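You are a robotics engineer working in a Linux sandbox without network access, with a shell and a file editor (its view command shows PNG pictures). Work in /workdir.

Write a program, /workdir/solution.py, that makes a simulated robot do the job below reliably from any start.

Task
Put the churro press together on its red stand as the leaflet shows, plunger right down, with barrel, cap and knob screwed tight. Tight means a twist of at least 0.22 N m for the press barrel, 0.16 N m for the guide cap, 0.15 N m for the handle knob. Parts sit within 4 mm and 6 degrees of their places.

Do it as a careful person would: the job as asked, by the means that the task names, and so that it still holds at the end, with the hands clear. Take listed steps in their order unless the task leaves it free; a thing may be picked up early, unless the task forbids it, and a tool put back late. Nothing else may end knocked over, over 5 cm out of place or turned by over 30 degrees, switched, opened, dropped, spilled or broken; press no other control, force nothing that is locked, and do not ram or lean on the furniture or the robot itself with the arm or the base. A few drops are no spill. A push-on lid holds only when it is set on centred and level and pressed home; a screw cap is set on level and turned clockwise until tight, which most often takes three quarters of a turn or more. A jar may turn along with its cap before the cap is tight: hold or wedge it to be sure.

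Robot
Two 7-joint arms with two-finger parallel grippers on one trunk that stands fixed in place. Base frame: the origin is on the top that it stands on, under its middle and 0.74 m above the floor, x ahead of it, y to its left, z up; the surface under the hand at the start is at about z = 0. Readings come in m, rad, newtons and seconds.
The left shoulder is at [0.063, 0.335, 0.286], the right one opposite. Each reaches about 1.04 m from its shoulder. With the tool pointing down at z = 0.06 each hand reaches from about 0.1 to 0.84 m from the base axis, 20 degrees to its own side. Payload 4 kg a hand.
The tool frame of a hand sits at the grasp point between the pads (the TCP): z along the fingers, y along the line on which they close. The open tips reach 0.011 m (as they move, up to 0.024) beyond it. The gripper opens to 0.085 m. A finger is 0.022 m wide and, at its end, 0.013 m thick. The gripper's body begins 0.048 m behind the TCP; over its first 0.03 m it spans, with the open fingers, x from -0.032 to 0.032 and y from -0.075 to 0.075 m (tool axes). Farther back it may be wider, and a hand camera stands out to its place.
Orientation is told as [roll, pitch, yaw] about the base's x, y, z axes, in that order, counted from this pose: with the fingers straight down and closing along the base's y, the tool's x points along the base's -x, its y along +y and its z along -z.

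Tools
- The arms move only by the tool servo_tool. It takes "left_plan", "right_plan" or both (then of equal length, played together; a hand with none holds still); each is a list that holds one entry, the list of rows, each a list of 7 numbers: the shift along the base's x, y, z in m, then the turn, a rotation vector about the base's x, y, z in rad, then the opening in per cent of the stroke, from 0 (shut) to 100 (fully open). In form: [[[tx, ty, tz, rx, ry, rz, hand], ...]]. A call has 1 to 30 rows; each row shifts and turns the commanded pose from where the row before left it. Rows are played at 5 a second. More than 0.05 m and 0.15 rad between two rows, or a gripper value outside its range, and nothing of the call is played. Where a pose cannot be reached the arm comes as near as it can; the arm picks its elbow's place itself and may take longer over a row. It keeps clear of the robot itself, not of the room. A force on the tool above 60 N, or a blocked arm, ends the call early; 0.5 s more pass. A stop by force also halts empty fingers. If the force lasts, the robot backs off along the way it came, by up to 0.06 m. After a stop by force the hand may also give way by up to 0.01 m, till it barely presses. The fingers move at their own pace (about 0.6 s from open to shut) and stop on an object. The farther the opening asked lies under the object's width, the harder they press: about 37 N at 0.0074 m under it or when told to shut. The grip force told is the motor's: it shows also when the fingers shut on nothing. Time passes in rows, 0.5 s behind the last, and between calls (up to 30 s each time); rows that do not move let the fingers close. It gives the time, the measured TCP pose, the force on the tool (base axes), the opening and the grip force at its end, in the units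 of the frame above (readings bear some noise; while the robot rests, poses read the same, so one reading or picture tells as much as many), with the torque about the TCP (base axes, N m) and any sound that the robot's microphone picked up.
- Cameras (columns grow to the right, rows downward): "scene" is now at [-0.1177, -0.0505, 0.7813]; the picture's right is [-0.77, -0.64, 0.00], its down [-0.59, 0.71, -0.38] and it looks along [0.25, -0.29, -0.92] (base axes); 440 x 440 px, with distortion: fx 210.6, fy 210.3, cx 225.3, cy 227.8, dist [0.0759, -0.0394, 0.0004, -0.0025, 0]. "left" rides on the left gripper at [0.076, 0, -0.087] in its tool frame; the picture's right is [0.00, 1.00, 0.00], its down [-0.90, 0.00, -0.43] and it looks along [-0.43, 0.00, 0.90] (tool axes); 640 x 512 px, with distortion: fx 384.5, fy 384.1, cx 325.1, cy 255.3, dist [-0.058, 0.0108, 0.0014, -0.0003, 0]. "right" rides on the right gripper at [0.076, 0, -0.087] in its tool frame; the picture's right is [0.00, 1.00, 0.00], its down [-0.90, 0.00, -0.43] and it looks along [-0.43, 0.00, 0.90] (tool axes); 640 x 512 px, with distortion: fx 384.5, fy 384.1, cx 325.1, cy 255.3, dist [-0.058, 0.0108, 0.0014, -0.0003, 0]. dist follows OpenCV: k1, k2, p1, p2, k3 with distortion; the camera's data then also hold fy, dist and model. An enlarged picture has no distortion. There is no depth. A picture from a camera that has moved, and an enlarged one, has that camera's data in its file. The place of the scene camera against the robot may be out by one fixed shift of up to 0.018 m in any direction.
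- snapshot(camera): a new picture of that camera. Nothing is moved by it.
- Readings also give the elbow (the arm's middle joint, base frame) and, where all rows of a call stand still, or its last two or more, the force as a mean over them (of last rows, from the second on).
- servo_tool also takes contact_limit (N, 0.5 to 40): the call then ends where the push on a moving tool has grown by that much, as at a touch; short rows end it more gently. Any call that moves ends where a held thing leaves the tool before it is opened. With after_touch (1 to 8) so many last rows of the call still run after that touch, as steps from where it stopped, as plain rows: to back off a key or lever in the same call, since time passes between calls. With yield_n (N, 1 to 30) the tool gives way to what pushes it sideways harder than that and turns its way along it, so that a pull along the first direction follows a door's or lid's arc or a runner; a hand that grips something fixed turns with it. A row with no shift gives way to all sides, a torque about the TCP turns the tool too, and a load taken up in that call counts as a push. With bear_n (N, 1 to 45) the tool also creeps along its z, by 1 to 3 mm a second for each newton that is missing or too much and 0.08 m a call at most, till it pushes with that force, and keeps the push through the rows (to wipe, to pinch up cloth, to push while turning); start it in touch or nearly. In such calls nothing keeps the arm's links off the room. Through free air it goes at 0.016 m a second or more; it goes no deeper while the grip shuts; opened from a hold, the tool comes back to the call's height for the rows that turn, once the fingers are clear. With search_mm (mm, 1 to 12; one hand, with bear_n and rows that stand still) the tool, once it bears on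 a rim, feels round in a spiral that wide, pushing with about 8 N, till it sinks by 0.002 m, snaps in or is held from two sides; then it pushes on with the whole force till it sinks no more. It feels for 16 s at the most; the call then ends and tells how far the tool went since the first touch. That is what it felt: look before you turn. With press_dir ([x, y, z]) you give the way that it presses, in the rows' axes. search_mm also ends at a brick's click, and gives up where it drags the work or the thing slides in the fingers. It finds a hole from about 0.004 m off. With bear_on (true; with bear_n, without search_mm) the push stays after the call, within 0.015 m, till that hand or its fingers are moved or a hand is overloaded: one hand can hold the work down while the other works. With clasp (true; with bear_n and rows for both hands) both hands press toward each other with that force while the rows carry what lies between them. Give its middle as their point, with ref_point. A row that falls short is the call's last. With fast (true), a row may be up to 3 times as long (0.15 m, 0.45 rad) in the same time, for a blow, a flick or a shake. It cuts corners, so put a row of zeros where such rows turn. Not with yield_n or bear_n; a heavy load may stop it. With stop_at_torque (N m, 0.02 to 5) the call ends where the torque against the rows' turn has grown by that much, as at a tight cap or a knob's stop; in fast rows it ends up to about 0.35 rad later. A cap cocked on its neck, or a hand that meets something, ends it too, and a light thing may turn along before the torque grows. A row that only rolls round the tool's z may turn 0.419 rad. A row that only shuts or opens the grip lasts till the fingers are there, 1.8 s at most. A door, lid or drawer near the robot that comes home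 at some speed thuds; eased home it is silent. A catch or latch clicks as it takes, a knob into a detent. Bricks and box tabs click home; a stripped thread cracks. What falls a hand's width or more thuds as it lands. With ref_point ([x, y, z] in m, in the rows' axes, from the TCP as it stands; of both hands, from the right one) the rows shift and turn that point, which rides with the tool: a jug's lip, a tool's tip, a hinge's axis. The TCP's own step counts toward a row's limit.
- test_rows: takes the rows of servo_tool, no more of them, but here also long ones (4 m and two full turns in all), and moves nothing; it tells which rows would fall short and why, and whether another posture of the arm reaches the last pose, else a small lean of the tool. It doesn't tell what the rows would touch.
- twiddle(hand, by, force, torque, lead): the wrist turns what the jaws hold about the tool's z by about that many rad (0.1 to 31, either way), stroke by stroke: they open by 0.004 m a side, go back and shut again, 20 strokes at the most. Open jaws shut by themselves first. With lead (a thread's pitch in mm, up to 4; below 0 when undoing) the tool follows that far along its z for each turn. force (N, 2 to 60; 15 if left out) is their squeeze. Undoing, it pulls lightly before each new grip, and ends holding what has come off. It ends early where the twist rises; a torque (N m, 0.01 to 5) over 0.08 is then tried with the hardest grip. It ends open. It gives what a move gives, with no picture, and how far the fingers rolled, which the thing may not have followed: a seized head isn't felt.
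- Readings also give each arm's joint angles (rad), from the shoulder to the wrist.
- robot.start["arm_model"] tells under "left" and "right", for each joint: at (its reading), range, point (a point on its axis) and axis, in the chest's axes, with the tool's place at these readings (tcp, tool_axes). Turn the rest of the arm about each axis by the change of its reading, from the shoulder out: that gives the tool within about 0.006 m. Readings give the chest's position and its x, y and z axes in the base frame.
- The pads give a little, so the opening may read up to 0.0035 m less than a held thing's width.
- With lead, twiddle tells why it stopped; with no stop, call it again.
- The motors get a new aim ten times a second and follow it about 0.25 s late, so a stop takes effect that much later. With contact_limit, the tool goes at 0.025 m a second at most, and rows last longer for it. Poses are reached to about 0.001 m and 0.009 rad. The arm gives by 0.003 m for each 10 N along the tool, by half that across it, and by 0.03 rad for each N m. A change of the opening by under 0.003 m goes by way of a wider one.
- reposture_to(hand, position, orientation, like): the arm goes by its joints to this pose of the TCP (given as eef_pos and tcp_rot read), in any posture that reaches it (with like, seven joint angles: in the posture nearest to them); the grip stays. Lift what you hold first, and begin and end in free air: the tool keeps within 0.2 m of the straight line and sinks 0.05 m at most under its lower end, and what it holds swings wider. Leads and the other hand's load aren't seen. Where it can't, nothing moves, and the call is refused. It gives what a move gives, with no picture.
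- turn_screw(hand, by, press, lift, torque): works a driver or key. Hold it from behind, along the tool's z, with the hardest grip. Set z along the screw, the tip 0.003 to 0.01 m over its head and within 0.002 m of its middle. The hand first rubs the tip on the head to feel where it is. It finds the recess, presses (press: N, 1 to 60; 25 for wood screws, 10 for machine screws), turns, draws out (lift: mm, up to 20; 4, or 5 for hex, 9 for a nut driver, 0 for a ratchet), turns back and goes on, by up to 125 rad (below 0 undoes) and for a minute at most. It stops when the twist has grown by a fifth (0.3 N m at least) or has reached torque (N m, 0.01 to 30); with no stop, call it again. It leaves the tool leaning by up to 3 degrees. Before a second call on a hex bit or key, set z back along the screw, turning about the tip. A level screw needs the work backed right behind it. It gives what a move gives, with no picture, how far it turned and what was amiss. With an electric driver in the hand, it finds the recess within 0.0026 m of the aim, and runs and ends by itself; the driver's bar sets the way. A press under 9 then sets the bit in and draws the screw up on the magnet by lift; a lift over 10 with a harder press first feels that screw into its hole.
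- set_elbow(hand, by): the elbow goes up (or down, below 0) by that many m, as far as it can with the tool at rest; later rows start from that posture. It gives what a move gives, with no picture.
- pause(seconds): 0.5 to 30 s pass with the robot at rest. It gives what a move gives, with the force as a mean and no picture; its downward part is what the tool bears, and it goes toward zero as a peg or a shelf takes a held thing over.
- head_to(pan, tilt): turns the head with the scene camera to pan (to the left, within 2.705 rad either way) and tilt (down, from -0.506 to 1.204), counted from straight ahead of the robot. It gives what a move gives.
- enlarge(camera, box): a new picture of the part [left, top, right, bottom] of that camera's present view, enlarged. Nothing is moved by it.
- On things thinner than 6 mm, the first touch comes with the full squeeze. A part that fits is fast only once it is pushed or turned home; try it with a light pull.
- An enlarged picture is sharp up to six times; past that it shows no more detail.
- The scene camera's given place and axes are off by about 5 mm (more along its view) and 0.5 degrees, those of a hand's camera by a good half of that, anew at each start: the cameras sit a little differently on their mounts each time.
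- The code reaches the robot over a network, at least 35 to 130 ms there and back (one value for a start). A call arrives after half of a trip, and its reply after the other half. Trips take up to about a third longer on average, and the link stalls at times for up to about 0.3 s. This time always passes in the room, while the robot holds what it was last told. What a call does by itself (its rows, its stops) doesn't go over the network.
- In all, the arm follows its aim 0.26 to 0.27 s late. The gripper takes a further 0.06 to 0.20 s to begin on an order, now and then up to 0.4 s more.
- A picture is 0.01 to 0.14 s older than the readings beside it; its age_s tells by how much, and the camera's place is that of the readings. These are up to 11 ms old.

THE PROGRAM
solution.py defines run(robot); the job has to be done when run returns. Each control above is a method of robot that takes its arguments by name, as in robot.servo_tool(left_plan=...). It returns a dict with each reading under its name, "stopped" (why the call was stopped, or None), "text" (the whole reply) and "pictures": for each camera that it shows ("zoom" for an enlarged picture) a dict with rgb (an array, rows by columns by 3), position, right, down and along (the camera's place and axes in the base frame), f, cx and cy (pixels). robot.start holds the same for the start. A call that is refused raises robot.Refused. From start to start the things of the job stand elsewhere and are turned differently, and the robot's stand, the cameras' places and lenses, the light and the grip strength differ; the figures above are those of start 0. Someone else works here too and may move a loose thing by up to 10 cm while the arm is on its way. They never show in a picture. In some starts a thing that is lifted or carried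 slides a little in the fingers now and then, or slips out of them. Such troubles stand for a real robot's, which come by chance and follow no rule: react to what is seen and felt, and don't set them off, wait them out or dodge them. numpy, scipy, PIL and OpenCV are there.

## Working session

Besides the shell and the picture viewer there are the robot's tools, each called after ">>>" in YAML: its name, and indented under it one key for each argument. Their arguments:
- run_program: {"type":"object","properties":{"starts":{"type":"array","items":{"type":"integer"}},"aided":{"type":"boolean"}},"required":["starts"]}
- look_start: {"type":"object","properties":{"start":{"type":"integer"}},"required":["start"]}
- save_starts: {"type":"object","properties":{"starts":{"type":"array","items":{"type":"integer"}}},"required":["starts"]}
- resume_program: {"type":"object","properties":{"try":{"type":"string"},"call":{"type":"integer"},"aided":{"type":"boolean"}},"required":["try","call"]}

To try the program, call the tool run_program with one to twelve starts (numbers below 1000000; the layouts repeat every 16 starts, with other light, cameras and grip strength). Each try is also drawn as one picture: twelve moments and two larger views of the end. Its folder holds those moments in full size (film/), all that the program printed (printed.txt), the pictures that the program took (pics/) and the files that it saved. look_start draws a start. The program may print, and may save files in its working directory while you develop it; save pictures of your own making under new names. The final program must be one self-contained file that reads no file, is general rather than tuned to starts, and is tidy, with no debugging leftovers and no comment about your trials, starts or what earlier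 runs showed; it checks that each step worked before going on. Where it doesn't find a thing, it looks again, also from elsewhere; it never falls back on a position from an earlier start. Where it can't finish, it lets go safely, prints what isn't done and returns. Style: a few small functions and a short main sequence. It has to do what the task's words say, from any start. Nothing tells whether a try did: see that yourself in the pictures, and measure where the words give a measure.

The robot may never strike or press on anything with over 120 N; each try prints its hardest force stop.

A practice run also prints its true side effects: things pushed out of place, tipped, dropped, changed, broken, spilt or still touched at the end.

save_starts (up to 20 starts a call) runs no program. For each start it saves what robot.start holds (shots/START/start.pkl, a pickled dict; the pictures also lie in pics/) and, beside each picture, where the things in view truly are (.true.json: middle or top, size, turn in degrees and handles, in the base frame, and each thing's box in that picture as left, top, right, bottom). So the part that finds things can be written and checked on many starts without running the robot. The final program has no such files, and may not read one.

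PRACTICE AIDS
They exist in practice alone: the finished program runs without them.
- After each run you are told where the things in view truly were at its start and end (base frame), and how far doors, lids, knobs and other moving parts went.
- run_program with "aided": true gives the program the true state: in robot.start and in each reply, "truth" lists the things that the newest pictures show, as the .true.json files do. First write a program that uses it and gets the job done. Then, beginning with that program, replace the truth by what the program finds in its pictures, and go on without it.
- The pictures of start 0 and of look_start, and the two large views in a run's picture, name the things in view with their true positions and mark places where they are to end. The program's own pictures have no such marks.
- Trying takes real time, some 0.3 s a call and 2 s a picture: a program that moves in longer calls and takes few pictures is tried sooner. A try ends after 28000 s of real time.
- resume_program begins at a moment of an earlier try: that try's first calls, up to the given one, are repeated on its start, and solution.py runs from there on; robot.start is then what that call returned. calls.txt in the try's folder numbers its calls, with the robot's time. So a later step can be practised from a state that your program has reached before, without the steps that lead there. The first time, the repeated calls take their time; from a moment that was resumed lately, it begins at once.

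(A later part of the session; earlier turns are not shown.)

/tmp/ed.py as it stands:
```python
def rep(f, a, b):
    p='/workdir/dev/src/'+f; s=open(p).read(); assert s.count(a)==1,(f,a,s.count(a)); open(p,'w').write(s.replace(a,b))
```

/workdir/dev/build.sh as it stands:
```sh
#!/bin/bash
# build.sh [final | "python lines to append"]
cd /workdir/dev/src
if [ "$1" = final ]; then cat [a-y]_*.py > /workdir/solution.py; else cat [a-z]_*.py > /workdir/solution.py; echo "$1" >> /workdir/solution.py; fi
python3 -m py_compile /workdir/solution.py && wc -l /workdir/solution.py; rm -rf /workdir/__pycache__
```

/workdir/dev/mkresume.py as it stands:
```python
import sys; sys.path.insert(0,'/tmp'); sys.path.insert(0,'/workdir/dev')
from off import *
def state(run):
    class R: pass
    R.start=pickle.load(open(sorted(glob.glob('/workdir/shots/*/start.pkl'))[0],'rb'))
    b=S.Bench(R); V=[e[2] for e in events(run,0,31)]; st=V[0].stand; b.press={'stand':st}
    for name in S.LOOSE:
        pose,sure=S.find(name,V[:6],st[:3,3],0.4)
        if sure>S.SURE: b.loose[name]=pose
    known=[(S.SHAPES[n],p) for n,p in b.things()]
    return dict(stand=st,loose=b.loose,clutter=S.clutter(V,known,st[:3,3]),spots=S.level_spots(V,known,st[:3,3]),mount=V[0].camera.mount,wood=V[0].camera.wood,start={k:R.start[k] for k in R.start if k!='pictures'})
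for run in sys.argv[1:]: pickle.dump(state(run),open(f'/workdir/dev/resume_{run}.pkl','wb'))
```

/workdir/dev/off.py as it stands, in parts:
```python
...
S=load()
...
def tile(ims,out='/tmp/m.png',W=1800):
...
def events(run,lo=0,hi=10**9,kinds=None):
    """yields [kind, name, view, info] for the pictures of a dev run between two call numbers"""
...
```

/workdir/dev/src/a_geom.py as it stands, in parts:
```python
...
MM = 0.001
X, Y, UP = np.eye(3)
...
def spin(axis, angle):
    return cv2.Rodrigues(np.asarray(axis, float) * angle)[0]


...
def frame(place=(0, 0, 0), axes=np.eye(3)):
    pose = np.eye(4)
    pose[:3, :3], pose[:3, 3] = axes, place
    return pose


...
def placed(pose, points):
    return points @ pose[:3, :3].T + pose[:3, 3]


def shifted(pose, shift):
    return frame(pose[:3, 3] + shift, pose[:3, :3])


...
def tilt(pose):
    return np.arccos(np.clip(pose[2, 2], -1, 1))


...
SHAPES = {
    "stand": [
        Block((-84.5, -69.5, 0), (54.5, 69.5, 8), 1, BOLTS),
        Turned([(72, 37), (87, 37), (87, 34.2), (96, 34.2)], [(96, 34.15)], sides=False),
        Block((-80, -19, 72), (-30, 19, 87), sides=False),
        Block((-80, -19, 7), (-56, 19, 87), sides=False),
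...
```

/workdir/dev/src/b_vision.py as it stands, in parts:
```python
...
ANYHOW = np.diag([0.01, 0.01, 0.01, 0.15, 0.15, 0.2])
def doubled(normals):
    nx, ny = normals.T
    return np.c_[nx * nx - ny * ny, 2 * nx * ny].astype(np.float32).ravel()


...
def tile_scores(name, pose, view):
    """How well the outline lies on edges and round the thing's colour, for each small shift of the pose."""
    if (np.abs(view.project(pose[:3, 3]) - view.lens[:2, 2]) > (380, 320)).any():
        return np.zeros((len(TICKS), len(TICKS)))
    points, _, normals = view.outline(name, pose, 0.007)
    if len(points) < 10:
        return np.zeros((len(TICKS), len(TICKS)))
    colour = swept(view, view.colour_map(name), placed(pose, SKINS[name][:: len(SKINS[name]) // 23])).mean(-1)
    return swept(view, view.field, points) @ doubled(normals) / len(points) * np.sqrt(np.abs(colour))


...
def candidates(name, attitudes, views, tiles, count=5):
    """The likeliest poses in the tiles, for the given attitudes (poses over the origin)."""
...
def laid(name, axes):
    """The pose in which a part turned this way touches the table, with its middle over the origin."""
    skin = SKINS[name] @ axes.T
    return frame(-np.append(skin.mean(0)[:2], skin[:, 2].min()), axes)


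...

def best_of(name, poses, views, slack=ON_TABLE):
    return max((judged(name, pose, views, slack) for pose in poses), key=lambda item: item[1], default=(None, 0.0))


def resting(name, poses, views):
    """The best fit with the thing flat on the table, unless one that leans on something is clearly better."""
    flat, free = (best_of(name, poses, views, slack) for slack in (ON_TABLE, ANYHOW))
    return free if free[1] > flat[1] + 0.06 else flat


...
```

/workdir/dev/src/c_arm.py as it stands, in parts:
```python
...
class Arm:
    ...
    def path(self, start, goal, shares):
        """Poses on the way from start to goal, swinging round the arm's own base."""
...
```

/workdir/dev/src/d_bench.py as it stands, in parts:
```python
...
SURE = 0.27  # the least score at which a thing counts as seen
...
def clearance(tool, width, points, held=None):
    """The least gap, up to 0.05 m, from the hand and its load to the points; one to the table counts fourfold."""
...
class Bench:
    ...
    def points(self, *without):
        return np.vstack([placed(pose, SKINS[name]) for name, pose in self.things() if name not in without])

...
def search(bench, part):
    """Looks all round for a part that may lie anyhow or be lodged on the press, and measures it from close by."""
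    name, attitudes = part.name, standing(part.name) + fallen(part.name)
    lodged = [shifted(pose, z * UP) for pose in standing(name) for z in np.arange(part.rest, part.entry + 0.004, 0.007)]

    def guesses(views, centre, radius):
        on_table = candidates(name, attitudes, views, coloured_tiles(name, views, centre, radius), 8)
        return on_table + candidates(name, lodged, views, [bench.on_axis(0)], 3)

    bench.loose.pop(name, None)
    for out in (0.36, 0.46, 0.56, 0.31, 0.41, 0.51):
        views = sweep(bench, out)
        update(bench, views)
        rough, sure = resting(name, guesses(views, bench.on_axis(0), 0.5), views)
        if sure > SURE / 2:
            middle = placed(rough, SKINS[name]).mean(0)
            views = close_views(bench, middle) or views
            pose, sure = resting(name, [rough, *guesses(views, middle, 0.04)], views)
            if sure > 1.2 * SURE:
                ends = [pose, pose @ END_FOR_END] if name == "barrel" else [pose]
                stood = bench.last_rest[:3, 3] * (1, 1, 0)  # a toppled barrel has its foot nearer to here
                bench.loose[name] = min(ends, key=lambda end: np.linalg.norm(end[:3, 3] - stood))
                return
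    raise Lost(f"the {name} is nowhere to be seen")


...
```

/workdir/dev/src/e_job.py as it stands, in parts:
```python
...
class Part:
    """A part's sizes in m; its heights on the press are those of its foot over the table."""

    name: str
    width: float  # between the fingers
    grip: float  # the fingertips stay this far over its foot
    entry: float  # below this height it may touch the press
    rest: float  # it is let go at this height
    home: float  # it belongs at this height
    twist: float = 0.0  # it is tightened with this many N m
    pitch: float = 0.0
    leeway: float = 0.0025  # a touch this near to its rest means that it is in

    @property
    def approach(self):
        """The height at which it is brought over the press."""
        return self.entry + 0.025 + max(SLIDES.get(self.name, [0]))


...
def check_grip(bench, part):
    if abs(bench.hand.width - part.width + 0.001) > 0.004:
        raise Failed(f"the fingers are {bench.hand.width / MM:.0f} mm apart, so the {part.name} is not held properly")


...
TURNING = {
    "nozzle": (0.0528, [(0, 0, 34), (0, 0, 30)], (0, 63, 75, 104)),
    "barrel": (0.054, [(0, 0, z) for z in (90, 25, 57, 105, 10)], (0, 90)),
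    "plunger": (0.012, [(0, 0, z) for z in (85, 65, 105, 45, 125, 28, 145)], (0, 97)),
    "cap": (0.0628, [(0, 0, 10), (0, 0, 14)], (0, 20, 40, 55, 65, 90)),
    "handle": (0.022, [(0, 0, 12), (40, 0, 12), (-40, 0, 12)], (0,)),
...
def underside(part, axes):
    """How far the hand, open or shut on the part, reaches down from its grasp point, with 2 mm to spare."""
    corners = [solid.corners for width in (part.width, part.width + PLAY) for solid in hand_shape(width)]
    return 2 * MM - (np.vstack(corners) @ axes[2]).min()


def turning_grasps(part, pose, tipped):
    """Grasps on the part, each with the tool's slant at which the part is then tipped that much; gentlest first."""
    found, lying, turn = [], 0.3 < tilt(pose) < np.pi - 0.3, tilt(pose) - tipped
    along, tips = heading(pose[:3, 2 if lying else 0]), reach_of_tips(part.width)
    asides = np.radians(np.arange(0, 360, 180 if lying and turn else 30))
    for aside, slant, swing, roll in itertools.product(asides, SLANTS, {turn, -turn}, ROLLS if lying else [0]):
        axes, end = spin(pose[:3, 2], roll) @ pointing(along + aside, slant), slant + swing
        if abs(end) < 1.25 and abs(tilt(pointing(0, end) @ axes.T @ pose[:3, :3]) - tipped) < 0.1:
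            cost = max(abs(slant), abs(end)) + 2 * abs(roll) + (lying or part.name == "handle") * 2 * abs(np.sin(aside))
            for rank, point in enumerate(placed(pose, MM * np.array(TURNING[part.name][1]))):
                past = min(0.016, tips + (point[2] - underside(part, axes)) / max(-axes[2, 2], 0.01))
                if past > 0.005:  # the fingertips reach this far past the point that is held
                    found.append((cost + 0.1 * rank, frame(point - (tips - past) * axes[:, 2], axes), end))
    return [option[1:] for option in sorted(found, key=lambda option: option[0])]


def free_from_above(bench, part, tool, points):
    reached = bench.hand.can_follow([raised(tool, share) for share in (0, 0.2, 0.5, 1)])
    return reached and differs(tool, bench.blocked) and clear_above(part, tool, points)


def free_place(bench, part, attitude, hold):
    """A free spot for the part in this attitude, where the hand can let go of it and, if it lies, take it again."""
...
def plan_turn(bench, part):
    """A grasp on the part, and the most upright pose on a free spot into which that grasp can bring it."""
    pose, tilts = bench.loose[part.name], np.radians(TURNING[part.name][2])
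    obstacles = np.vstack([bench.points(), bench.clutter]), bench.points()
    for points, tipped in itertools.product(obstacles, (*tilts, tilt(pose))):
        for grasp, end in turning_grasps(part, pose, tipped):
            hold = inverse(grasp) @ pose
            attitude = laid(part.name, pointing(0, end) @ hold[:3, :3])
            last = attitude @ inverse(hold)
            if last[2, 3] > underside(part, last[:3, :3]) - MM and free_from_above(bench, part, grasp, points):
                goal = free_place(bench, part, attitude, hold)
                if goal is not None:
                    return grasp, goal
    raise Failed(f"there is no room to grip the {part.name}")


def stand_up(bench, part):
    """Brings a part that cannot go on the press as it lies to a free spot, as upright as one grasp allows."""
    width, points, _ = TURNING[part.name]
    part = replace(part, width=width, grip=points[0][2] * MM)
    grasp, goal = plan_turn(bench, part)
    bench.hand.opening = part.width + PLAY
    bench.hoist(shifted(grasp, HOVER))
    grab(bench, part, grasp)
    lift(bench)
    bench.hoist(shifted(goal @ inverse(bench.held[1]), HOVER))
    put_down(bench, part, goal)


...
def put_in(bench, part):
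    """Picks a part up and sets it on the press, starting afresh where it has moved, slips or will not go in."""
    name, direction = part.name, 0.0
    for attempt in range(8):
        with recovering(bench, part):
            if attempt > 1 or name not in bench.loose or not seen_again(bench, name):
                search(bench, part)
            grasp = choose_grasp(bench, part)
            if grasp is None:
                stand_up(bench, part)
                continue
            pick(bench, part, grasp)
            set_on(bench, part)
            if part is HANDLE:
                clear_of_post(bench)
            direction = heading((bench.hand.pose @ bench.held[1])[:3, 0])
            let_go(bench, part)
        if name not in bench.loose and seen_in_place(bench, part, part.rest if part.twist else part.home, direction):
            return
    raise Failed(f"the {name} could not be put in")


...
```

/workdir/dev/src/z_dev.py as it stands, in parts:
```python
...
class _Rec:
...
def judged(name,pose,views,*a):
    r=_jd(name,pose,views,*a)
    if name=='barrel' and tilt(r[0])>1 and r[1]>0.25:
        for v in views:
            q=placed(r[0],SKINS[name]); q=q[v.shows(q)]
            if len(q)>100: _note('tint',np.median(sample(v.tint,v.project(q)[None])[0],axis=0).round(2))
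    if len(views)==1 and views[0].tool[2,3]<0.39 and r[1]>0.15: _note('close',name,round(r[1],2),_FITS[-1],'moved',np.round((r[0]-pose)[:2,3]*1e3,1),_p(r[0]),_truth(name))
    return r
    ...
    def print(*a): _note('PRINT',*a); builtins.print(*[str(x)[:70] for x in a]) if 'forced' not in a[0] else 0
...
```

```bash
cd /workdir; grep -v " find " runs/033_start184/notes.txt | sed -n '18,200p' | cut -c1-200 | grep -v " close " | head -50; grep " find nozzle" runs/033_start185/notes.txt | cut -c1-140; cat > /tmp/t6.py <<'EOF'
import sys; sys.path.insert(0,'/workdir/dev')
from off import *
ims=[e[2].rgb for e in events('033_start184',128,143)][-3:]+[e[2].rgb for e in events('033_start185',52,66)][:3]
tile(ims,'/tmp/m.png',1930)
EOF
python3 /tmp/t6.py
```

```text
  98  197.0    . servo_tool {}  [  56.5 -227.8  129.5] F [0.0, 0.4, 0.4] w 0.0  ['stopped in row 6 (right hand): the held thing left the tool']
  98  197.0 PRINT nozzle: a move was stopped: stopped in row 6 (right hand): the held thing left the tool; the commanded pose is now the measured one
  99  198.6    . pause {}  [  56.5 -227.9  129.6] F [0.3, -0.3, -0.3] w 0.0  []
 110    0.0 placed nozzle False [0.21]  None
 135    0.0 search nozzle [  41.9 -232.     9.9] ax [-49.2  13.7] yaw -106 tilt 63 mid [  21. -226.   21.] None
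 135    0.0 no direct grasp nozzle
 135    0.0 == turn nozzle from tilt 63 slant 30 to [ 317.9 -514.9    9.9] ax [ 19.1 -47.4] yaw 22 tilt 63 end slant 30 cpu 69
 142  286.1    . servo_tool {'contact_limit': 4}  [  16.7 -221.1   28. ] F [-0.3, 0.2, 0.8] w 0.0708  []
 146  290.1 PRINT nozzle: the fingers are 58 mm apart, so the nozzle is not held properly
 147  291.7    . pause {}  [  17.2 -222.1   27.1] F [0.7, 0.7, 1.2] w 0.0579  []
 174    0.0 search nozzle [  40.2 -231.8    9.9] ax [-48.7  15.5] yaw -108 tilt 63 mid [  19. -225.   21.] None
 174    0.0 no direct grasp nozzle
 174    0.0 == turn nozzle from tilt 63 slant 30 to [ 317.9 -514.9    9.9] ax [ 19.1 -47.4] yaw 22 tilt 63 end slant 30 cpu 91
 181  369.2    . servo_tool {'contact_limit': 4}  [  14.9 -221.4   27.2] F [0.1, 0.8, 0.2] w 0.0712  []
 186  374.1 PRINT nozzle: the fingers are 58 mm apart, so the nozzle is not held properly
 187  375.7    . pause {}  [  15.7 -220.8   27.4] F [-0.4, 0.6, 0.9] w 0.0577  []
 214    0.0 search nozzle [  37.9 -231.4    9.9] ax [-48.5  15.8] yaw -108 tilt 63 mid [  17. -225.   21.] None
 214    0.0 no direct grasp nozzle
 214    0.0 == turn nozzle from tilt 63 slant 30 to [ 317.9 -514.9    9.9] ax [ 19.1 -47.4] yaw 22 tilt 63 end slant 30 cpu 112
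 221  451.9    . servo_tool {'contact_limit': 4}  [  13.4 -220.1   27. ] F [-0.8, -0.6, -1.2] w 0.071  []
 226  456.7 PRINT nozzle: the fingers are 58 mm apart, so the nozzle is not held properly
 227  458.2    . pause {}  [  13.9 -220.6   28.3] F [-1.4, -0.1, 3.4] w 0.0575  []
 254    0.0 search nozzle [  36.3 -231.3    9.9] ax [-48.3  16.5] yaw -109 tilt 63 mid [  16. -224.   21.] None
 254    0.0 no direct grasp nozzle
 254    0.0 == turn nozzle from tilt 63 slant 30 to [ 317.9 -514.9    9.9] ax [ 19.1 -47.4] yaw 22 tilt 63 end slant 30 cpu 133
 261  534.8    . servo_tool {'contact_limit': 4}  [  10.3 -219.9   25.5] F [0.3, -0.3, -0.9] w 0.0707  []
 266  540.0 PRINT nozzle: the fingers are 58 mm apart, so the nozzle is not held properly
 267  541.6    . pause {}  [  11.4 -219.    27.8] F [0.4, 0.8, 0.1] w 0.0576  []
 294    0.0 search nozzle [  33.8 -229.9    9.9] ax [-48.2  17. ] yaw -109 tilt 63 mid [  13. -223.   21.] None
 294    0.0 no direct grasp nozzle
 294    0.0 == turn nozzle from tilt 63 slant 30 to [ 317.9 -514.9    9.9] ax [ 19.1 -47.4] yaw 22 tilt 63 end slant 30 cpu 161
 301  624.7    . servo_tool {'contact_limit': 4}  [  11.1 -218.    25.8] F [0.0, 0.1, 0.2] w 0.0714  []
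 306  630.1 PRINT nozzle: the fingers are 58 mm apart, so the nozzle is not held properly
 307  631.6    . pause {}  [   9.4 -218.7   28.2] F [-0.2, 0.0, 3.7] w 0.0577  []
 334    0.0 search nozzle [  31.5 -229.5    9.9] ax [-48.   17.3] yaw -110 tilt 63 mid [  11. -222.   21.] None
 334    0.0 no direct grasp nozzle
 334    0.0 == turn nozzle from tilt 63 slant 37 to [ 333.5 -551.3    9.9] ax [46.3 21.4] yaw 103 tilt 63 end slant 20 cpu 188
 341  716.8    . servo_tool {'contact_limit': 4}  [   7.3 -211.9   37.7] F [0.0, -0.5, 0.1] w 0.0709  []
 343  719.2 grabbed nozzle 0.0516
 349  743.7    . servo_tool {'contact_limit': 4}  [ 358.9 -542.3   46.6] F [-1.5, -0.7, -1.7] w 0.0516  []
 350  745.7    . servo_tool {'contact_limit': 4}  [ 358.4 -541.5   38. ] F [0.6, -0.1, -0.5] w 0.0516  ['stopped in row 7 (right hand): TOUCH']
 352  748.9 PRINT not done: nozzle, barrel, plunger, cap, handle, knob (the nozzle could not be put in)
 353  750.5    . pause {}  [ 359.7 -542.4  107.2] F [-0.1, -0.1, 0.1] w 0.0716  []
 355  753.5 min elbow x -0.1547
 355  753.5 end cpu 188
  32   60.4 find nozzle 0.56 ('[  98.8 -634.7    0. ] ax [0. 0.] yaw 0', 0)
  32   60.4 find nozzle 0.56 ('[  98.8 -634.7    0. ] ax [0. 0.] yaw 0', 0)
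  32   60.4 find nozzle 0.56 ('[  98.7 -634.4   -0. ] ax [ 0.1 -0.4] yaw 0', 0)
  85    0.0 find nozzle 0.22 ('[ 164.8 -556.9   66.5] ax [0. 0.] yaw 0', 0)
  85    0.0 find nozzle 0.22 ('[ 152.2 -555.    66.6] ax [7.8 1.1] yaw -0', 8)
  94    0.0 find nozzle 0.23 ('[ 201.4 -529.7   49. ] ax [-0. -0.] yaw -0', 180)
  94    0.0 find nozzle 0.23 ('[ 201.7 -530.5   50.6] ax [-1.7  0.8] yaw 0', 178)
 114    0.0 find nozzle 0.25 ('[ 161.1 -557.9   66.5] ax [0. 0.] yaw 0', 0)
 114    0.0 find nozzle 0.25 ('[ 154.6 -552.6   66.2] ax [  1.2 -11.4] yaw 0', 12)
 124    0.0 find nozzle 0.21 ('[ 158.5 -560.8   66.5] ax [0. 0.] yaw -0', 0)
 124    0.0 find nozzle 0.22 ('[ 157.1 -560.9   65.9] ax [1.9 0.2] yaw -0', 2)
 144    0.0 find nozzle 0.27 ('[ 160.5 -573.5   87.5] ax [0. 0.] yaw 0', 0)
 144    0.0 find nozzle 0.28 ('[ 158.1 -577.2   88.7] ax [1.6 0.6] yaw -0', 2)
 154    0.0 find nozzle 0.24 ('[ 158.5 -561.2   66.5] ax [0. 0.] yaw -0', 0)
 154    0.0 find nozzle 0.26 ('[ 158.9 -560.6   67.3] ax [-0.4 -1.1] yaw -0', 1)
 174    0.0 find nozzle 0.23 ('[ 163.8 -557.2   66.5] ax [0. 0.] yaw 0', 0)
 174    0.0 find nozzle 0.27 ('[ 159.  -554.9   64.7] ax [-0.6 -7.8] yaw -0', 8)
 183    0.0 find nozzle 0.23 ('[ 177.7 -512.3   33.6] ax [ 39.9 -38.8] yaw 46', 104)
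 183    0.0 find nozzle 0.23 ('[ 177.4 -513.5   30.5] ax [ 41.2 -38. ] yaw 47', 102)
 203    0.0 find nozzle 0.24 ('[ 164.3 -558.4   66.5] ax [0. 0.] yaw 0', 0)
 203    0.0 find nozzle 0.23 ('[ 164.4 -554.4   66.8] ax [-0.  -6.4] yaw 0', 6)
 213    0.0 find nozzle 0.21 ('[ 158.4 -561.1   66.5] ax [0. 0.] yaw -0', 0)
 213    0.0 find nozzle 0.24 ('[ 221.  -512.8    8.5] ax [-38.4 -34.3] yaw -48', 64)
 233    0.0 find nozzle 0.28 ('[ 161.3 -557.9   66.5] ax [0. 0.] yaw 0', 0)
 233    0.0 find nozzle 0.29 ('[ 162.3 -555.7   65.7] ax [-0.  -1.8] yaw -0', 2)
 243    0.0 find nozzle 0.21 ('[ 163.  -557.9   66.5] ax [0. 0.] yaw 0', 0)
 243    0.0 find nozzle 0.22 ('[ 162.  -556.6   65.8] ax [-1.2 -1.5] yaw 0', 2)
```

View /tmp/m.png

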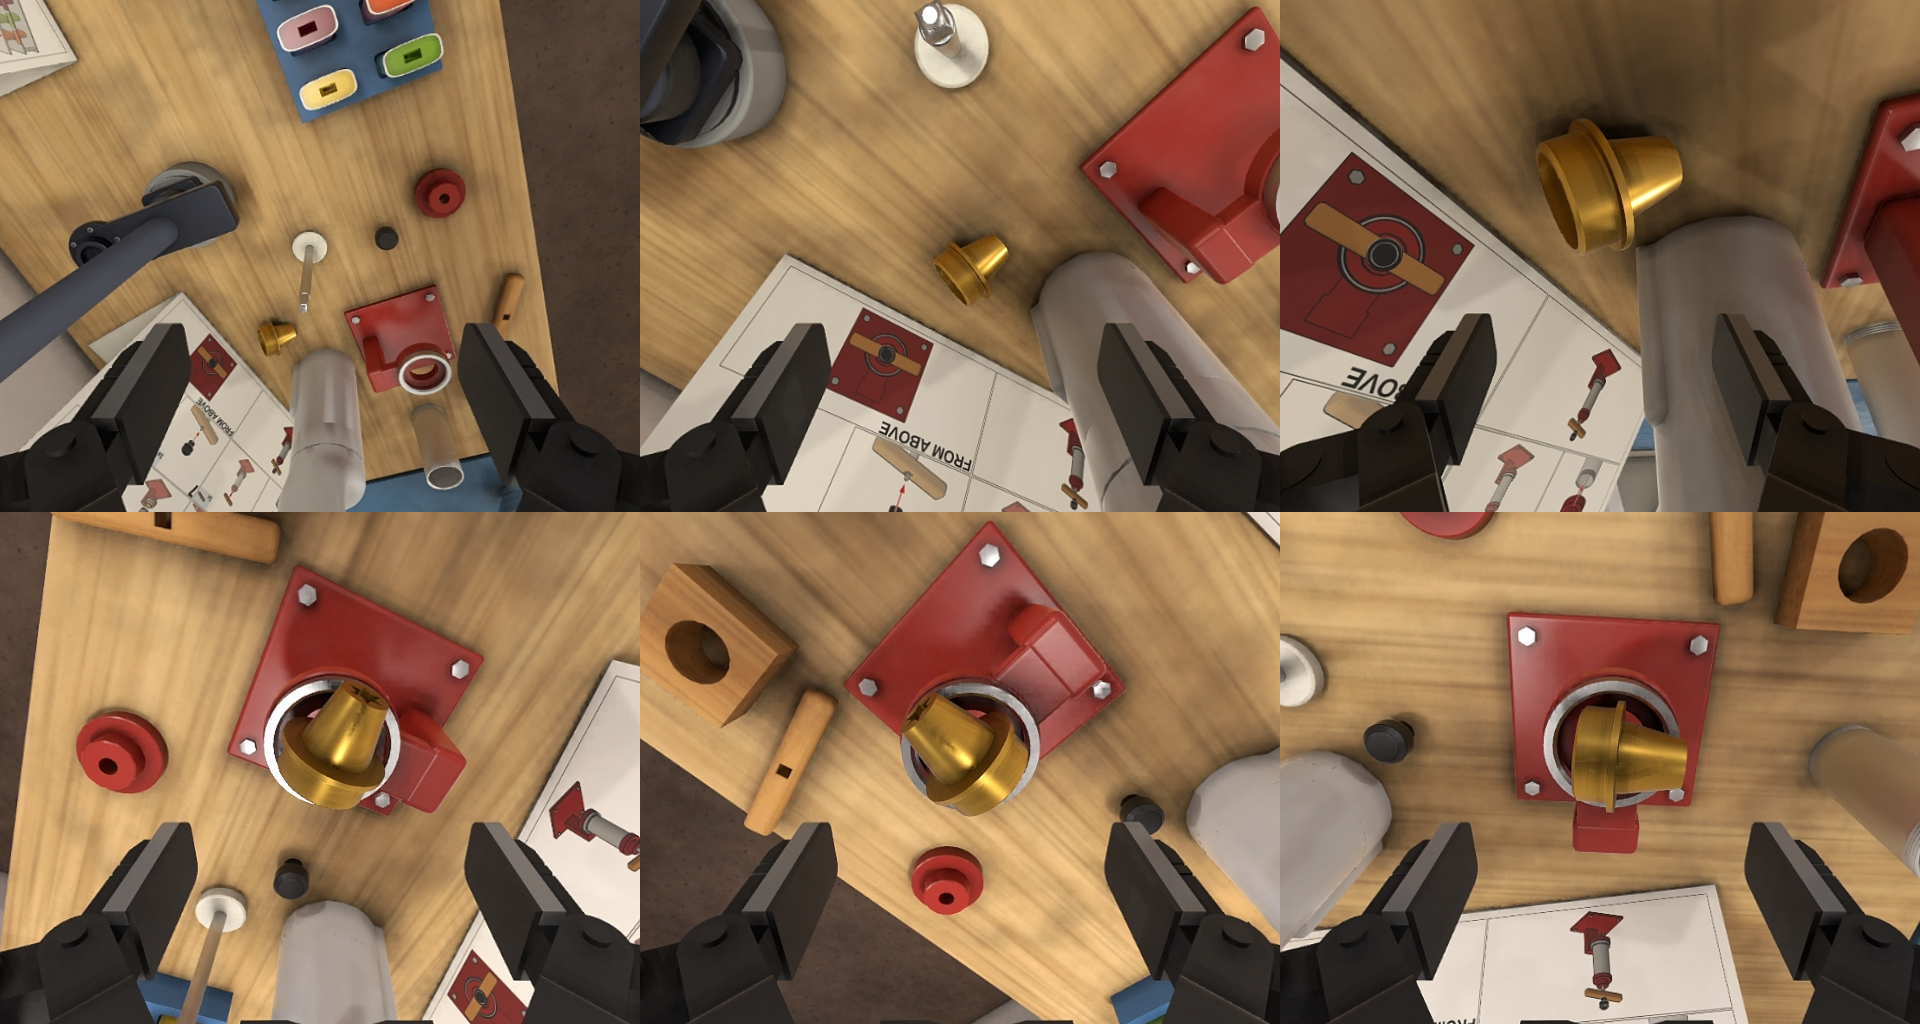

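```bash
cd /workdir; cat > /tmp/t8.py <<'EOF'
import sys; sys.path.insert(0,'/workdir/dev')
from off import *
import itertools
np.set_printoptions(suppress=True,linewidth=200)
ev=[e[2] for e in events('033_start185',66,243)]
for v in ev: v.fixed=[(S.SHAPES['stand'],v.stand)]
groups=[]
for v in ev:
    if v.tool[2,3]<0.39:
        if groups and v.i-groups[-1][-1].i<5: groups[-1].append(v)
        else: groups.append([v])
print([[v.i for v in g] for g in groups])
def tumbled(name,step):
    return [S.laid(name,S.spin(S.UP,turn)@S.spin(S.X,tipped)) for tipped in np.radians(range(0,181,step)) for turn in np.linspace(0,2*np.pi,1+int(360/step*np.sin(tipped)),endpoint=False)]
for g in groups:
  for step,dz,cnt in ((20,0.01,8),(30,0.012,8)):
    t0=time.time(); att=[S.shifted(a,z*S.UP) for a in tumbled('nozzle',step) for z in np.arange(0,0.11,dz)]
    c=S.candidates('nozzle',att,g,[np.array([0.161,-0.557,0])],cnt); t1=time.time()
    r=[S.judged('nozzle',p,g,S.ANYHOW) for p in c]
    print(len(att),round(t1-t0),round(time.time()-t1),[(round(s,2),round(np.degrees(S.tilt(p)))) for p,s in r],(S.placed(max(r,key=lambda x:x[1])[0],np.array([0,0,.025]))*1e3).round(),flush=True)
EOF
OMP_NUM_THREADS=1 timeout 550 python3 /tmp/t8.py
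```

```text
[[87, 90, 93], [117, 120, 123], [147, 150, 153], [176, 179, 182], [206, 209, 212], [236, 239, 242]]
1188 8 1 [(np.float64(0.0), 40), (np.float64(0.04), 41), (np.float64(0.0), 60), (np.float64(0.0), 40), (np.float64(0.12), 40), (np.float64(0.0), 60), (np.float64(0.01), 20), (np.float64(0.0), 40)] [ 166. -543.   56.]
490 3 1 [(np.float64(0.13), 145), (np.float64(0.05), 34), (np.float64(0.0), 60), (np.float64(0.0), 60), (np.float64(0.12), 145), (np.float64(0.0), 150), (np.float64(0.01), 60), (np.float64(0.15), 154)] [ 155. -554.   71.]
1188 5 1 [(np.float64(0.04), 41), (np.float64(0.57), 97), (np.float64(0.0), 60), (np.float64(0.0), 40), (np.float64(0.0), 40), (np.float64(0.02), 60), (np.float64(0.0), 40), (np.float64(0.16), 157)] [ 158. -558.  106.]
490 2 1 [(np.float64(0.15), 151), (np.float64(0.04), 31), (np.float64(0.0), 60), (np.float64(0.0), 60), (np.float64(0.0), 60), (np.float64(0.11), 149), (np.float64(0.12), 157), (np.float64(0.02), 150)] [ 156. -552.   67.]
1188 5 1 [(np.float64(0.0), 60), (np.float64(0.0), 60), (np.float64(0.0), 40), (np.float64(0.0), 20), (np.float64(0.0), 180), (np.float64(0.0), 160), (np.float64(0.0), 20), (np.float64(0.0), 140)] [ 151. -548.   47.]
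490 2 1 [(np.float64(0.0), 60), (np.float64(0.05), 32), (np.float64(0.0), 60), (np.float64(0.18), 150), (np.float64(0.18), 140), (np.float64(0.0), 60), (np.float64(0.03), 60), (np.float64(0.01), 30)] [ 155. -549.   83.]
1188 5 1 [(np.float64(0.0), 40), (np.float64(0.0), 40), (np.float64(0.0), 60), (np.float64(0.03), 59), (np.float64(0.07), 36), (np.float64(0.01), 40), (np.float64(0.01), 20), (np.float64(0.58), 97)] [ 158. -558.  106.]
490 2 1 [(np.float64(0.0), 60), (np.float64(0.17), 150), (np.float64(0.26), 167), (np.float64(0.04), 31), (np.float64(0.0), 150), (np.float64(0.0), 60), (np.float64(0.06), 150), (np.float64(0.1), 30)] [ 131. -538.   65.]
1188 5 1 [(np.float64(0.0), 40), (np.float64(0.0), 40), (np.float64(0.0), 60), (np.float64(0.0), 60), (np.float64(0.0), 40), (np.float64(0.57), 97), (np.float64(0.03), 40), (np.float64(0.18), 160)] [ 158. -558.  106.]
490 2 1 [(np.float64(0.15), 150), (np.float64(0.06), 34), (np.float64(0.0), 60), (np.float64(0.0), 60), (np.float64(0.13), 149), (np.float64(0.0), 60), (np.float64(0.15), 157), (np.float64(0.18), 57)] [ 159. -551.   74.]
1188 5 1 [(np.float64(0.0), 40), (np.float64(0.0), 60), (np.float64(0.58), 97), (np.float64(0.0), 40), (np.float64(0.0), 60), (np.float64(0.0), 40), (np.float64(0.0), 20), (np.float64(0.2), 28)] [ 158. -558.  106.]
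490 2 1 [(np.float64(0.31), 150), (np.float64(0.0), 60), (np.float64(0.05), 34), (np.float64(0.0), 60), (np.float64(0.0), 60), (np.float64(0.12), 149), (np.float64(0.0), 150), (np.float64(0.01), 150)] [ 157. -552.   66.]
```

```bash
cd /tmp; cat > /tmp/e6.py <<'EOF'
from ed import rep
rep('b_vision.py','doubled(normals) / len(points) * np.sqrt','doubled(normals) / (len(points) + 20) * np.sqrt')
EOF
python3 /tmp/e6.py; cd /workdir; sed -i 's/((20,0.01,8),(30,0.012,8))/((20,0.01,16),(30,0.012,16),(15,0.008,16))/; s/\[(round(s,2),round(np.degrees(S.tilt(p)))) for p,s in r\]/[float(round(s,2)) for p,s in r]/' /tmp/t8.py; OMP_NUM_THREADS=1 timeout 550 python3 /tmp/t8.py
```

```text
[[87, 90, 93], [117, 120, 123], [147, 150, 153], [176, 179, 182], [206, 209, 212], [236, 239, 242]]
1188 6 4 [0.59, 0.24, 0.18, 0.23, 0.22, 0.23, 0.16, 0.23, 0.22, 0.21, 0.23, 0.21, 0.19, 0.24, 0.21, 0.24] [ 158. -558.  106.]
490 2 3 [0.24, 0.21, 0.21, 0.25, 0.21, 0.05, 0.22, 0.21, 0.18, 0.16, 0.21, 0.23, 0.0, 0.31, 0.27, 0.3] [ 155. -546.   63.]
2646 12 4 [0.56, 0.23, 0.22, 0.22, 0.26, 0.23, 0.25, 0.24, 0.59, 0.21, 0.23, 0.23, 0.22, 0.18, 0.21, 0.17] [ 158. -558.  106.]
1188 6 4 [0.57, 0.23, 0.23, 0.39, 0.21, 0.21, 0.26, 0.23, 0.21, 0.18, 0.22, 0.21, 0.2, 0.15, 0.22, 0.21] [ 158. -558.  106.]
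490 2 4 [0.27, 0.24, 0.21, 0.21, 0.2, 0.24, 0.04, 0.24, 0.24, 0.23, 0.21, 0.21, 0.22, 0.14, 0.2, 0.19] [ 159. -552.  106.]
2646 11 4 [0.55, 0.57, 0.23, 0.21, 0.25, 0.23, 0.24, 0.2, 0.23, 0.26, 0.22, 0.21, 0.23, 0.26, 0.25, 0.23] [ 158. -558.  106.]
1188 6 3 [0.57, 0.28, 0.29, 0.28, 0.28, 0.25, 0.3, 0.21, 0.29, 0.24, 0.24, 0.28, 0.26, 0.26, 0.24, 0.29] [ 158. -558.  106.]
490 2 3 [0.25, 0.26, 0.27, 0.27, 0.26, 0.24, 0.24, 0.22, 0.26, 0.0, 0.22, 0.03, 0.21, 0.0, 0.23, 0.3] [ 154. -555.  101.]
2646 11 3 [0.58, 0.57, 0.23, 0.24, 0.29, 0.26, 0.26, 0.28, 0.29, 0.24, 0.25, 0.24, 0.26, 0.26, 0.3, 0.3] [ 158. -558.  106.]
1188 6 3 [0.58, 0.24, 0.23, 0.2, 0.22, 0.16, 0.2, 0.2, 0.18, 0.22, 0.22, 0.21, 0.22, 0.21, 0.24, 0.26] [ 158. -558.  106.]
490 2 3 [0.23, 0.21, 0.21, 0.25, 0.22, 0.04, 0.22, 0.22, 0.19, 0.16, 0.23, 0.24, 0.0, 0.22, 0.0, 0.0] [ 159. -541.   99.]
2646 11 4 [0.58, 0.22, 0.23, 0.23, 0.58, 0.25, 0.27, 0.25, 0.22, 0.18, 0.19, 0.24, 0.23, 0.25, 0.21, 0.23] [ 158. -558.  106.]
1188 5 4 [0.57, 0.24, 0.16, 0.23, 0.19, 0.2, 0.2, 0.2, 0.22, 0.2, 0.22, 0.22, 0.23, 0.17, 0.23, 0.23] [ 158. -558.  106.]
490 2 3 [0.22, 0.21, 0.22, 0.27, 0.06, 0.21, 0.22, 0.23, 0.17, 0.2, 0.2, 0.23, 0.24, 0.0, 0.12, 0.19] [ 159. -541.   99.]
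2646 12 4 [0.51, 0.23, 0.23, 0.22, 0.57, 0.22, 0.21, 0.21, 0.26, 0.27, 0.23, 0.23, 0.21, 0.26, 0.23, 0.06] [ 158. -558.  106.]
1188 6 4 [0.58, 0.24, 0.23, 0.2, 0.16, 0.22, 0.39, 0.21, 0.21, 0.26, 0.21, 0.23, 0.2, 0.24, 0.16, 0.23] [ 158. -558.  106.]
490 2 3 [0.27, 0.22, 0.24, 0.2, 0.2, 0.24, 0.05, 0.23, 0.22, 0.23, 0.2, 0.22, 0.23, 0.22, 0.18, 0.02] [ 159. -552.  107.]
2646 11 4 [0.58, 0.24, 0.24, 0.58, 0.21, 0.24, 0.23, 0.28, 0.23, 0.23, 0.23, 0.19, 0.27, 0.25, 0.21, 0.28] [ 158. -558.  106.]
```

```bash
cd /tmp; cat > /tmp/e7.py <<'EOF'
from ed import rep
rep('b_vision.py','''def best_of(''','''def propped(name):
    """Attitudes of every kind and at every height, for a part that has come to rest on something."""
    return [
        shifted(laid(name, spin(UP, turn) @ spin(X, tipped)), height * UP)
        for tipped in np.radians(range(0, 181, 20))
        for turn in np.linspace(0, 2 * np.pi, 1 + int(18 * np.sin(tipped)), endpoint=False)
        for height in np.arange(0, 0.11, 0.01)
    ]


def best_of(''')
rep('d_bench.py','''            pose, sure = resting(name, [rough, *guesses(views, middle, 0.04)], views)
''','''            pose, sure = resting(name, [rough, *guesses(views, middle, 0.04)], views)
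            if sure < 1.6 * SURE:
                others = candidates(name, propped(name), views, [middle * (1, 1, 0)], 8)
                other, surer = best_of(name, others, views, ANYHOW)
                pose, sure = (other, surer) if surer > sure + 0.06 else (pose, sure)
''')
rep('e_job.py','''    leeway: float = 0.0025  # a touch this near to its rest means that it is in
''','''    leeway: float = 0.0025  # a touch this near to its rest means that it is in
    spread: tuple = (-0.005, 0.003)  # the shut fingers may read this much under and over its width
''')
rep('e_job.py','''    if abs(bench.hand.width - part.width + 0.001) > 0.004:''','''    if not part.spread[0] < bench.hand.width - part.width < part.spread[1]:''')
rep('e_job.py','''grip=points[0][2] * MM)''','''grip=points[0][2] * MM, spread=(0.003 - width, 0.01))''')
s=open('/workdir/dev/src/e_job.py').read()
a=s.index('            for rank, point in enumerate('); b=s.index('    return [option[1:] for option')
rep('e_job.py',s[a:b],'''            low = underside(part, axes)
            for rank, point in enumerate(placed(pose, MM * np.array(TURNING[part.name][1]))):
                most = min(0.016, tips + (point[2] - low) / max(-axes[2, 2], 0.01))
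                for past in {most, 0.005} if most > 0.005 else ():  # how far the fingertips reach past the point
                    grasp = frame(point - (tips - past) * axes[:, 2], axes)
                    found.append((cost + 0.1 * rank + 100 * (most - past), grasp, end))
''')
rep('e_job.py','''            if last[2, 3] > underside(part, last[:3, :3]) - MM and free_from_above(bench, part, grasp, points):
                goal = free_place(bench, part, attitude, hold)
                if goal is not None:
                    return grasp, goal
''','''            if last[2, 3] > underside(part, last[:3, :3]) - MM and free_from_above(bench, part, grasp, points):
                shuts = clearance(grasp, part.width, bench.points(part.name)) > MM
                goal = free_place(bench, part, attitude, hold) if shuts else None
                if goal is not None:
                    return grasp, goal
''')
rep('e_job.py','for attempt in range(8):','for attempt in range(10):')
EOF
python3 /tmp/e7.py; cd /workdir; OMP_NUM_THREADS=1 python3 dev/mkresume.py 033_start185 033_start184; grep -n -A1 " 98.2 s" runs/033_start185/calls.txt; grep -n -A2 " 197.0 s" runs/033_start184/calls.txt; dev/build.sh "RESUME=('033_start185',0,0)"; awk 'length>120' dev/src/[a-y]_*.py
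```

```text
50:50 98.2 s servo_tool
51-51 99.8 s pause
94:94 197.0 s servo_tool
95-95 198.6 s pause
96-96 200.2 s servo_tool
1602 /workdir/solution.py
```

>>> resume_program:
  try: "033_start185"
  call: 51

```text
start 185: the program ran to its end; ended at 210 s after 69 calls; force stops 0; side effects: none; picture: runs/034_start185/film.png
truly, at the start (base frame, m): star nozzle middle [0.098, -0.636, 0.025], turned 85.0 degrees; plunger middle [0.167, -0.326, 0.083], turned -69.0 degrees; cross handle middle [0.288, -0.609, 0.01], turned 13.0 degrees; press barrel middle [0.12, -0.734, 0.058], turned 157.0 degrees; guide cap middle [0.283, -0.448, 0.015], turned -38.0 degrees; handle knob middle [0.124, -0.396, 0.015], turned -101.0 degrees; nozzle rest middle [0.248, -0.69, 0.017], turned 90.0 degrees; leaflet middle [-0.143, -0.468, 0.133], turned 102.0 degrees; hibiscus mould middle [0.238, -0.027, 0.053], turned 90.0 degrees; pineapple mould middle [0.238, -0.079, 0.053], turned 90.0 degrees; mamey mould middle [0.238, -0.131, 0.053], turned 90.0 degrees; lime mould middle [0.238, -0.183, 0.053], turned 90.0 degrees
truly, at the end (base frame, m): star nozzle middle [0.159, -0.549, 0.082], turned 98.0 degrees; plunger middle [0.167, -0.326, 0.083], turned -69.0 degrees; cross handle middle [0.288, -0.609, 0.01], turned 13.0 degrees; press barrel middle [0.12, -0.734, 0.058], turned 157.0 degrees; guide cap middle [0.283, -0.448, 0.015], turned -38.0 degrees; handle knob middle [0.124, -0.396, 0.015], turned -101.0 degrees; nozzle rest middle [0.248, -0.69, 0.017], turned 90.0 degrees; leaflet middle [-0.143, -0.468, 0.133], turned 102.0 degrees
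not done: the handle is not seen right down and across the stand
```

```bash
cd /workdir; d=$(ls -d runs/034*); echo $d; cut -c1-210 $d/notes.txt | grep -v -E " close " | head -60;  dev/build.sh "RESUME=('033_start184',0,0)"
```

```text
runs/034_start185
   2  101.2    . pause {}  [ 156.9 -550.6  240. ] F [-0.2, 1.0, -0.3] w 0.0  []
  22    0.0 find nozzle 0.38 ('[ 160.3 -552.1   66.5] ax [0. 0.] yaw 0', 0)
  22    0.0 find nozzle 0.43 ('[ 157.7 -545.9   59.4] ax [ 2.2 -3.2] yaw 0', 4)
  31    0.0 find nozzle 0.43 ('[ 158.2 -549.9   59.5] ax [0. 0.] yaw -0', 0)
  31    0.0 find nozzle 0.66 ('[ 159.5 -548.4   56.9] ax [-0.1 -0.3] yaw -0', 0)
  31    0.0 search nozzle [ 159.5 -548.4   56.9] ax [-0.1 -0.3] yaw -0 tilt 0 mid [ 159. -549.   81.] None
  31    0.0 == grasp nozzle [ 159.5 -548.4   56.9] ax [-0.1 -0.3] yaw -0 slant 0 lean 0 turn 0 room 1 50
  36  166.3    . servo_tool {'contact_limit': 4}  [ 161.5 -549.   116.2] F [-0.6, 0.1, 0.4] w 0.0632  []
  41  171.1 grabbed nozzle 0.0438
  44    0.0 hold nozzle moved [-0.2 -0.7  0.3] [-0. -0.  0.] sup [[0.71], [0.71]] w 0.0438 [ 159.5 -548.6   56.7] ax [-0.1 -0.3] yaw -1 None
  49    0.0 hold nozzle moved [ 0.2  0.1 -0. ] [-0.2  0.2  0. ] sup [[0.61], [0.62]] w 0.0438 [ 157.8 -549.   120.6] ax [-0.1 -0.2] yaw -1 None
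  51  178.2    . pause {}  [ 158.1 -549.7  182.5] F [0.4, -0.1, -1.5] w 0.0438  []
  52  180.2    . servo_tool {'contact_limit': 4}  [ 158.  -551.   162.5] F [0.2, 0.1, -1.4] w 0.0438  []
  57  190.0    . servo_tool {'contact_limit': 4}  [ 158.9 -549.3  118.2] F [0.5, -0.2, -0.8] w 0.0438  []
  57  190.0 lower nozzle True [ 159.1 -549.    57. ] ax [-0.   0.6] yaw -1 off [0.7 0.3]
  62    0.0 placed nozzle True [0.72] [ 158.8 -549.2   56.4] ax [0.5 0.9] yaw -1 None
  73    0.0 placed handle False [0.16]  None
  74    0.0 PRINT not done: the handle is not seen right down and across the stand
  74    0.0 min elbow x 0.0292
  74    0.0 end cpu 21
1602 /workdir/solution.py
```

>>> resume_program:
  try: "033_start184"
  call: 95

```text
start 184: the program ran to its end; ended at 537 s after 161 calls; force stops 0; side effects: none; picture: runs/035_start184/film.png
truly, at the start (base frame, m): star nozzle middle [0.051, -0.233, 0.025], turned 135.0 degrees; plunger middle [0.116, -0.112, 0.083], turned -20.0 degrees; cross handle middle [0.344, -0.31, 0.01], turned 65.0 degrees; press barrel middle [0.188, -0.481, 0.058], turned 155.0 degrees; guide cap middle [0.298, -0.1, 0.015], turned -178.0 degrees; handle knob middle [0.217, -0.13, 0.015], turned -138.0 degrees; nozzle rest middle [0.298, -0.44, 0.017], turned 90.0 degrees; lime mould middle [0.288, 0.067, 0.053], turned 90.0 degrees; hopper middle [0.293, -0.74, 0.048], turned 90.0 degrees; mamey mould middle [0.288, 0.119, 0.053], turned 90.0 degrees; pineapple mould middle [0.208, 0.067, 0.053], turned 90.0 degrees; pineapple mould middle [0.288, 0.171, 0.053], turned 90.0 degrees
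truly, at the end (base frame, m): star nozzle middle [0.207, -0.301, 0.082], turned -111.0 degrees; plunger middle [0.116, -0.112, 0.083], turned -20.0 degrees; cross handle middle [0.344, -0.31, 0.01], turned 65.0 degrees; press barrel middle [0.188, -0.481, 0.058], turned 155.0 degrees; guide cap middle [0.298, -0.1, 0.015], turned -178.0 degrees; handle knob middle [0.217, -0.13, 0.015], turned -138.0 degrees; nozzle rest middle [0.298, -0.44, 0.017], turned 90.0 degrees; hibiscus mould middle [0.288, 0.223, 0.053], turned 90.0 degrees; pineapple mould middle [0.288, 0.171, 0.053], turned 90.0 degrees; lime mould middle [0.208, 0.223, 0.053], turned 90.0 degrees; mamey mould middle [0.288, 0.119, 0.053], turned 90.0 degrees; leaflet middle [-0.139, -0.338, 0.133], turned 101.0 degrees; mamey mould middle [0.208, 0.171, 0.053], turned 90.0 degrees
not done: the handle is not seen right down and across the stand
```

```bash
cd /workdir; d=$(ls -d runs/035*); echo $d; cut -c1-210 $d/notes.txt | grep -v -E " close | find " | head -60
```

```text
runs/035_start184
   2  199.3    . pause {}  [  56.3 -227.9  130.2] F [0.0, 0.5, -0.2] w 0.0  []
  26    0.0 search nozzle [  42.  -226.4    9.9] ax [-45.6  23. ] yaw -117 tilt 63 mid [  22. -217.   21.] None
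  26    0.0 no direct grasp nozzle
  26    0.0 == turn nozzle from tilt 63 slant 31 to [ 382.6 -528.6    9.9] ax [-46.3 -21.4] yaw -77 tilt 63 end slant 10 cpu 23
  33  272.6    . servo_tool {'contact_limit': 4}  [  17.6 -208.8   30.3] F [-0.6, 0.7, 0.0] w 0.071  []
  38  277.6 grabbed nozzle 0.0581
  44  307.2    . servo_tool {'contact_limit': 4}  [ 354.7 -541.2   41.3] F [0.2, 0.1, -0.9] w 0.0581  []
  45  309.2    . servo_tool {'contact_limit': 4}  [ 355.7 -541.3   31.2] F [0.8, 0.7, -0.9] w 0.0581  ['stopped in row 7 (right hand): TOUCH']
  77    0.0 search nozzle [ 378.2 -529.4    9.9] ax [-46.3 -21.6] yaw -65 tilt 63 mid [ 358. -539.   21.] None
  77    0.0 no direct grasp nozzle
  77    0.0 == turn nozzle from tilt 63 slant 30 to [ 358. -540.    0.] ax [ 0. -0.] yaw -35 tilt 0 end slant 33 cpu 44
  84  385.9    . servo_tool {'contact_limit': 4}  [ 348.1 -543.8   28.1] F [0.2, 1.2, 0.4] w 0.0708  []
  89  390.7 grabbed nozzle 0.0522
  95  413.0    . servo_tool {'contact_limit': 4}  [ 359.7 -538.1   47.2] F [0.1, -0.9, -1.6] w 0.0522  []
  96  415.0    . servo_tool {'contact_limit': 4}  [ 360.4 -537.4   37.4] F [0.7, -0.3, 0.4] w 0.0522  ['stopped in row 7 (right hand): TOUCH']
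 128    0.0 search nozzle [ 359.3 -539.3    0. ] ax [0. 0.] yaw -0 tilt 0 mid [ 359. -539.   24.] None
 128    0.0 == grasp nozzle [ 359.3 -539.3    0. ] ax [0. 0.] yaw -0 slant 16 lean 16 turn 0 room 48 32
 133  490.6    . servo_tool {'contact_limit': 4}  [ 361.6 -541.    61.5] F [0.0, 0.1, 0.3] w 0.0638  []
 134  492.2 grabbed nozzle 0.0456
 137    0.0 hold nozzle moved [-0.1  0.1  0.4] [ 0.1 -0.1 -0. ] sup [[0.62], [0.62]] w 0.0456 [ 359.7 -539.6   -0.3] ax [ 0.  -0.1] yaw -0 None
 143    0.0 hold nozzle moved [-0.2  0.2 -0.2] [-0.3  0.2  0.1] sup [[0.6], [0.6]] w 0.0456 [ 207.4 -300.2  122.2] ax [0.  0.1] yaw 46 None
 145  505.4    . pause {}  [ 210.1 -299.8  182.2] F [0.2, 0.1, -1.8] w 0.0456  []
 146  507.4    . servo_tool {'contact_limit': 4}  [ 211.3 -298.6  163. ] F [0.1, 0.2, -2.3] w 0.0456  []
 149  515.7    . servo_tool {'contact_limit': 4}  [ 209.9 -300.3  120.1] F [0.2, 0.4, 1.0] w 0.0456  ['stopped in row 30 (right hand): TOUCH']
 149  515.7 lower nozzle True [ 207.5 -301.1   58.4] ax [-0.1  0.1] yaw 46 off [-0.5 -1.1]
 154    0.0 placed nozzle True [0.75] [ 207.9 -300.3   57. ] ax [-0.3 -0.6] yaw 46 None
 165    0.0 placed handle False [0.13]  None
 166    0.0 PRINT not done: the handle is not seen right down and across the stand
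 166    0.0 min elbow x -0.1493
 166    0.0 end cpu 70
```

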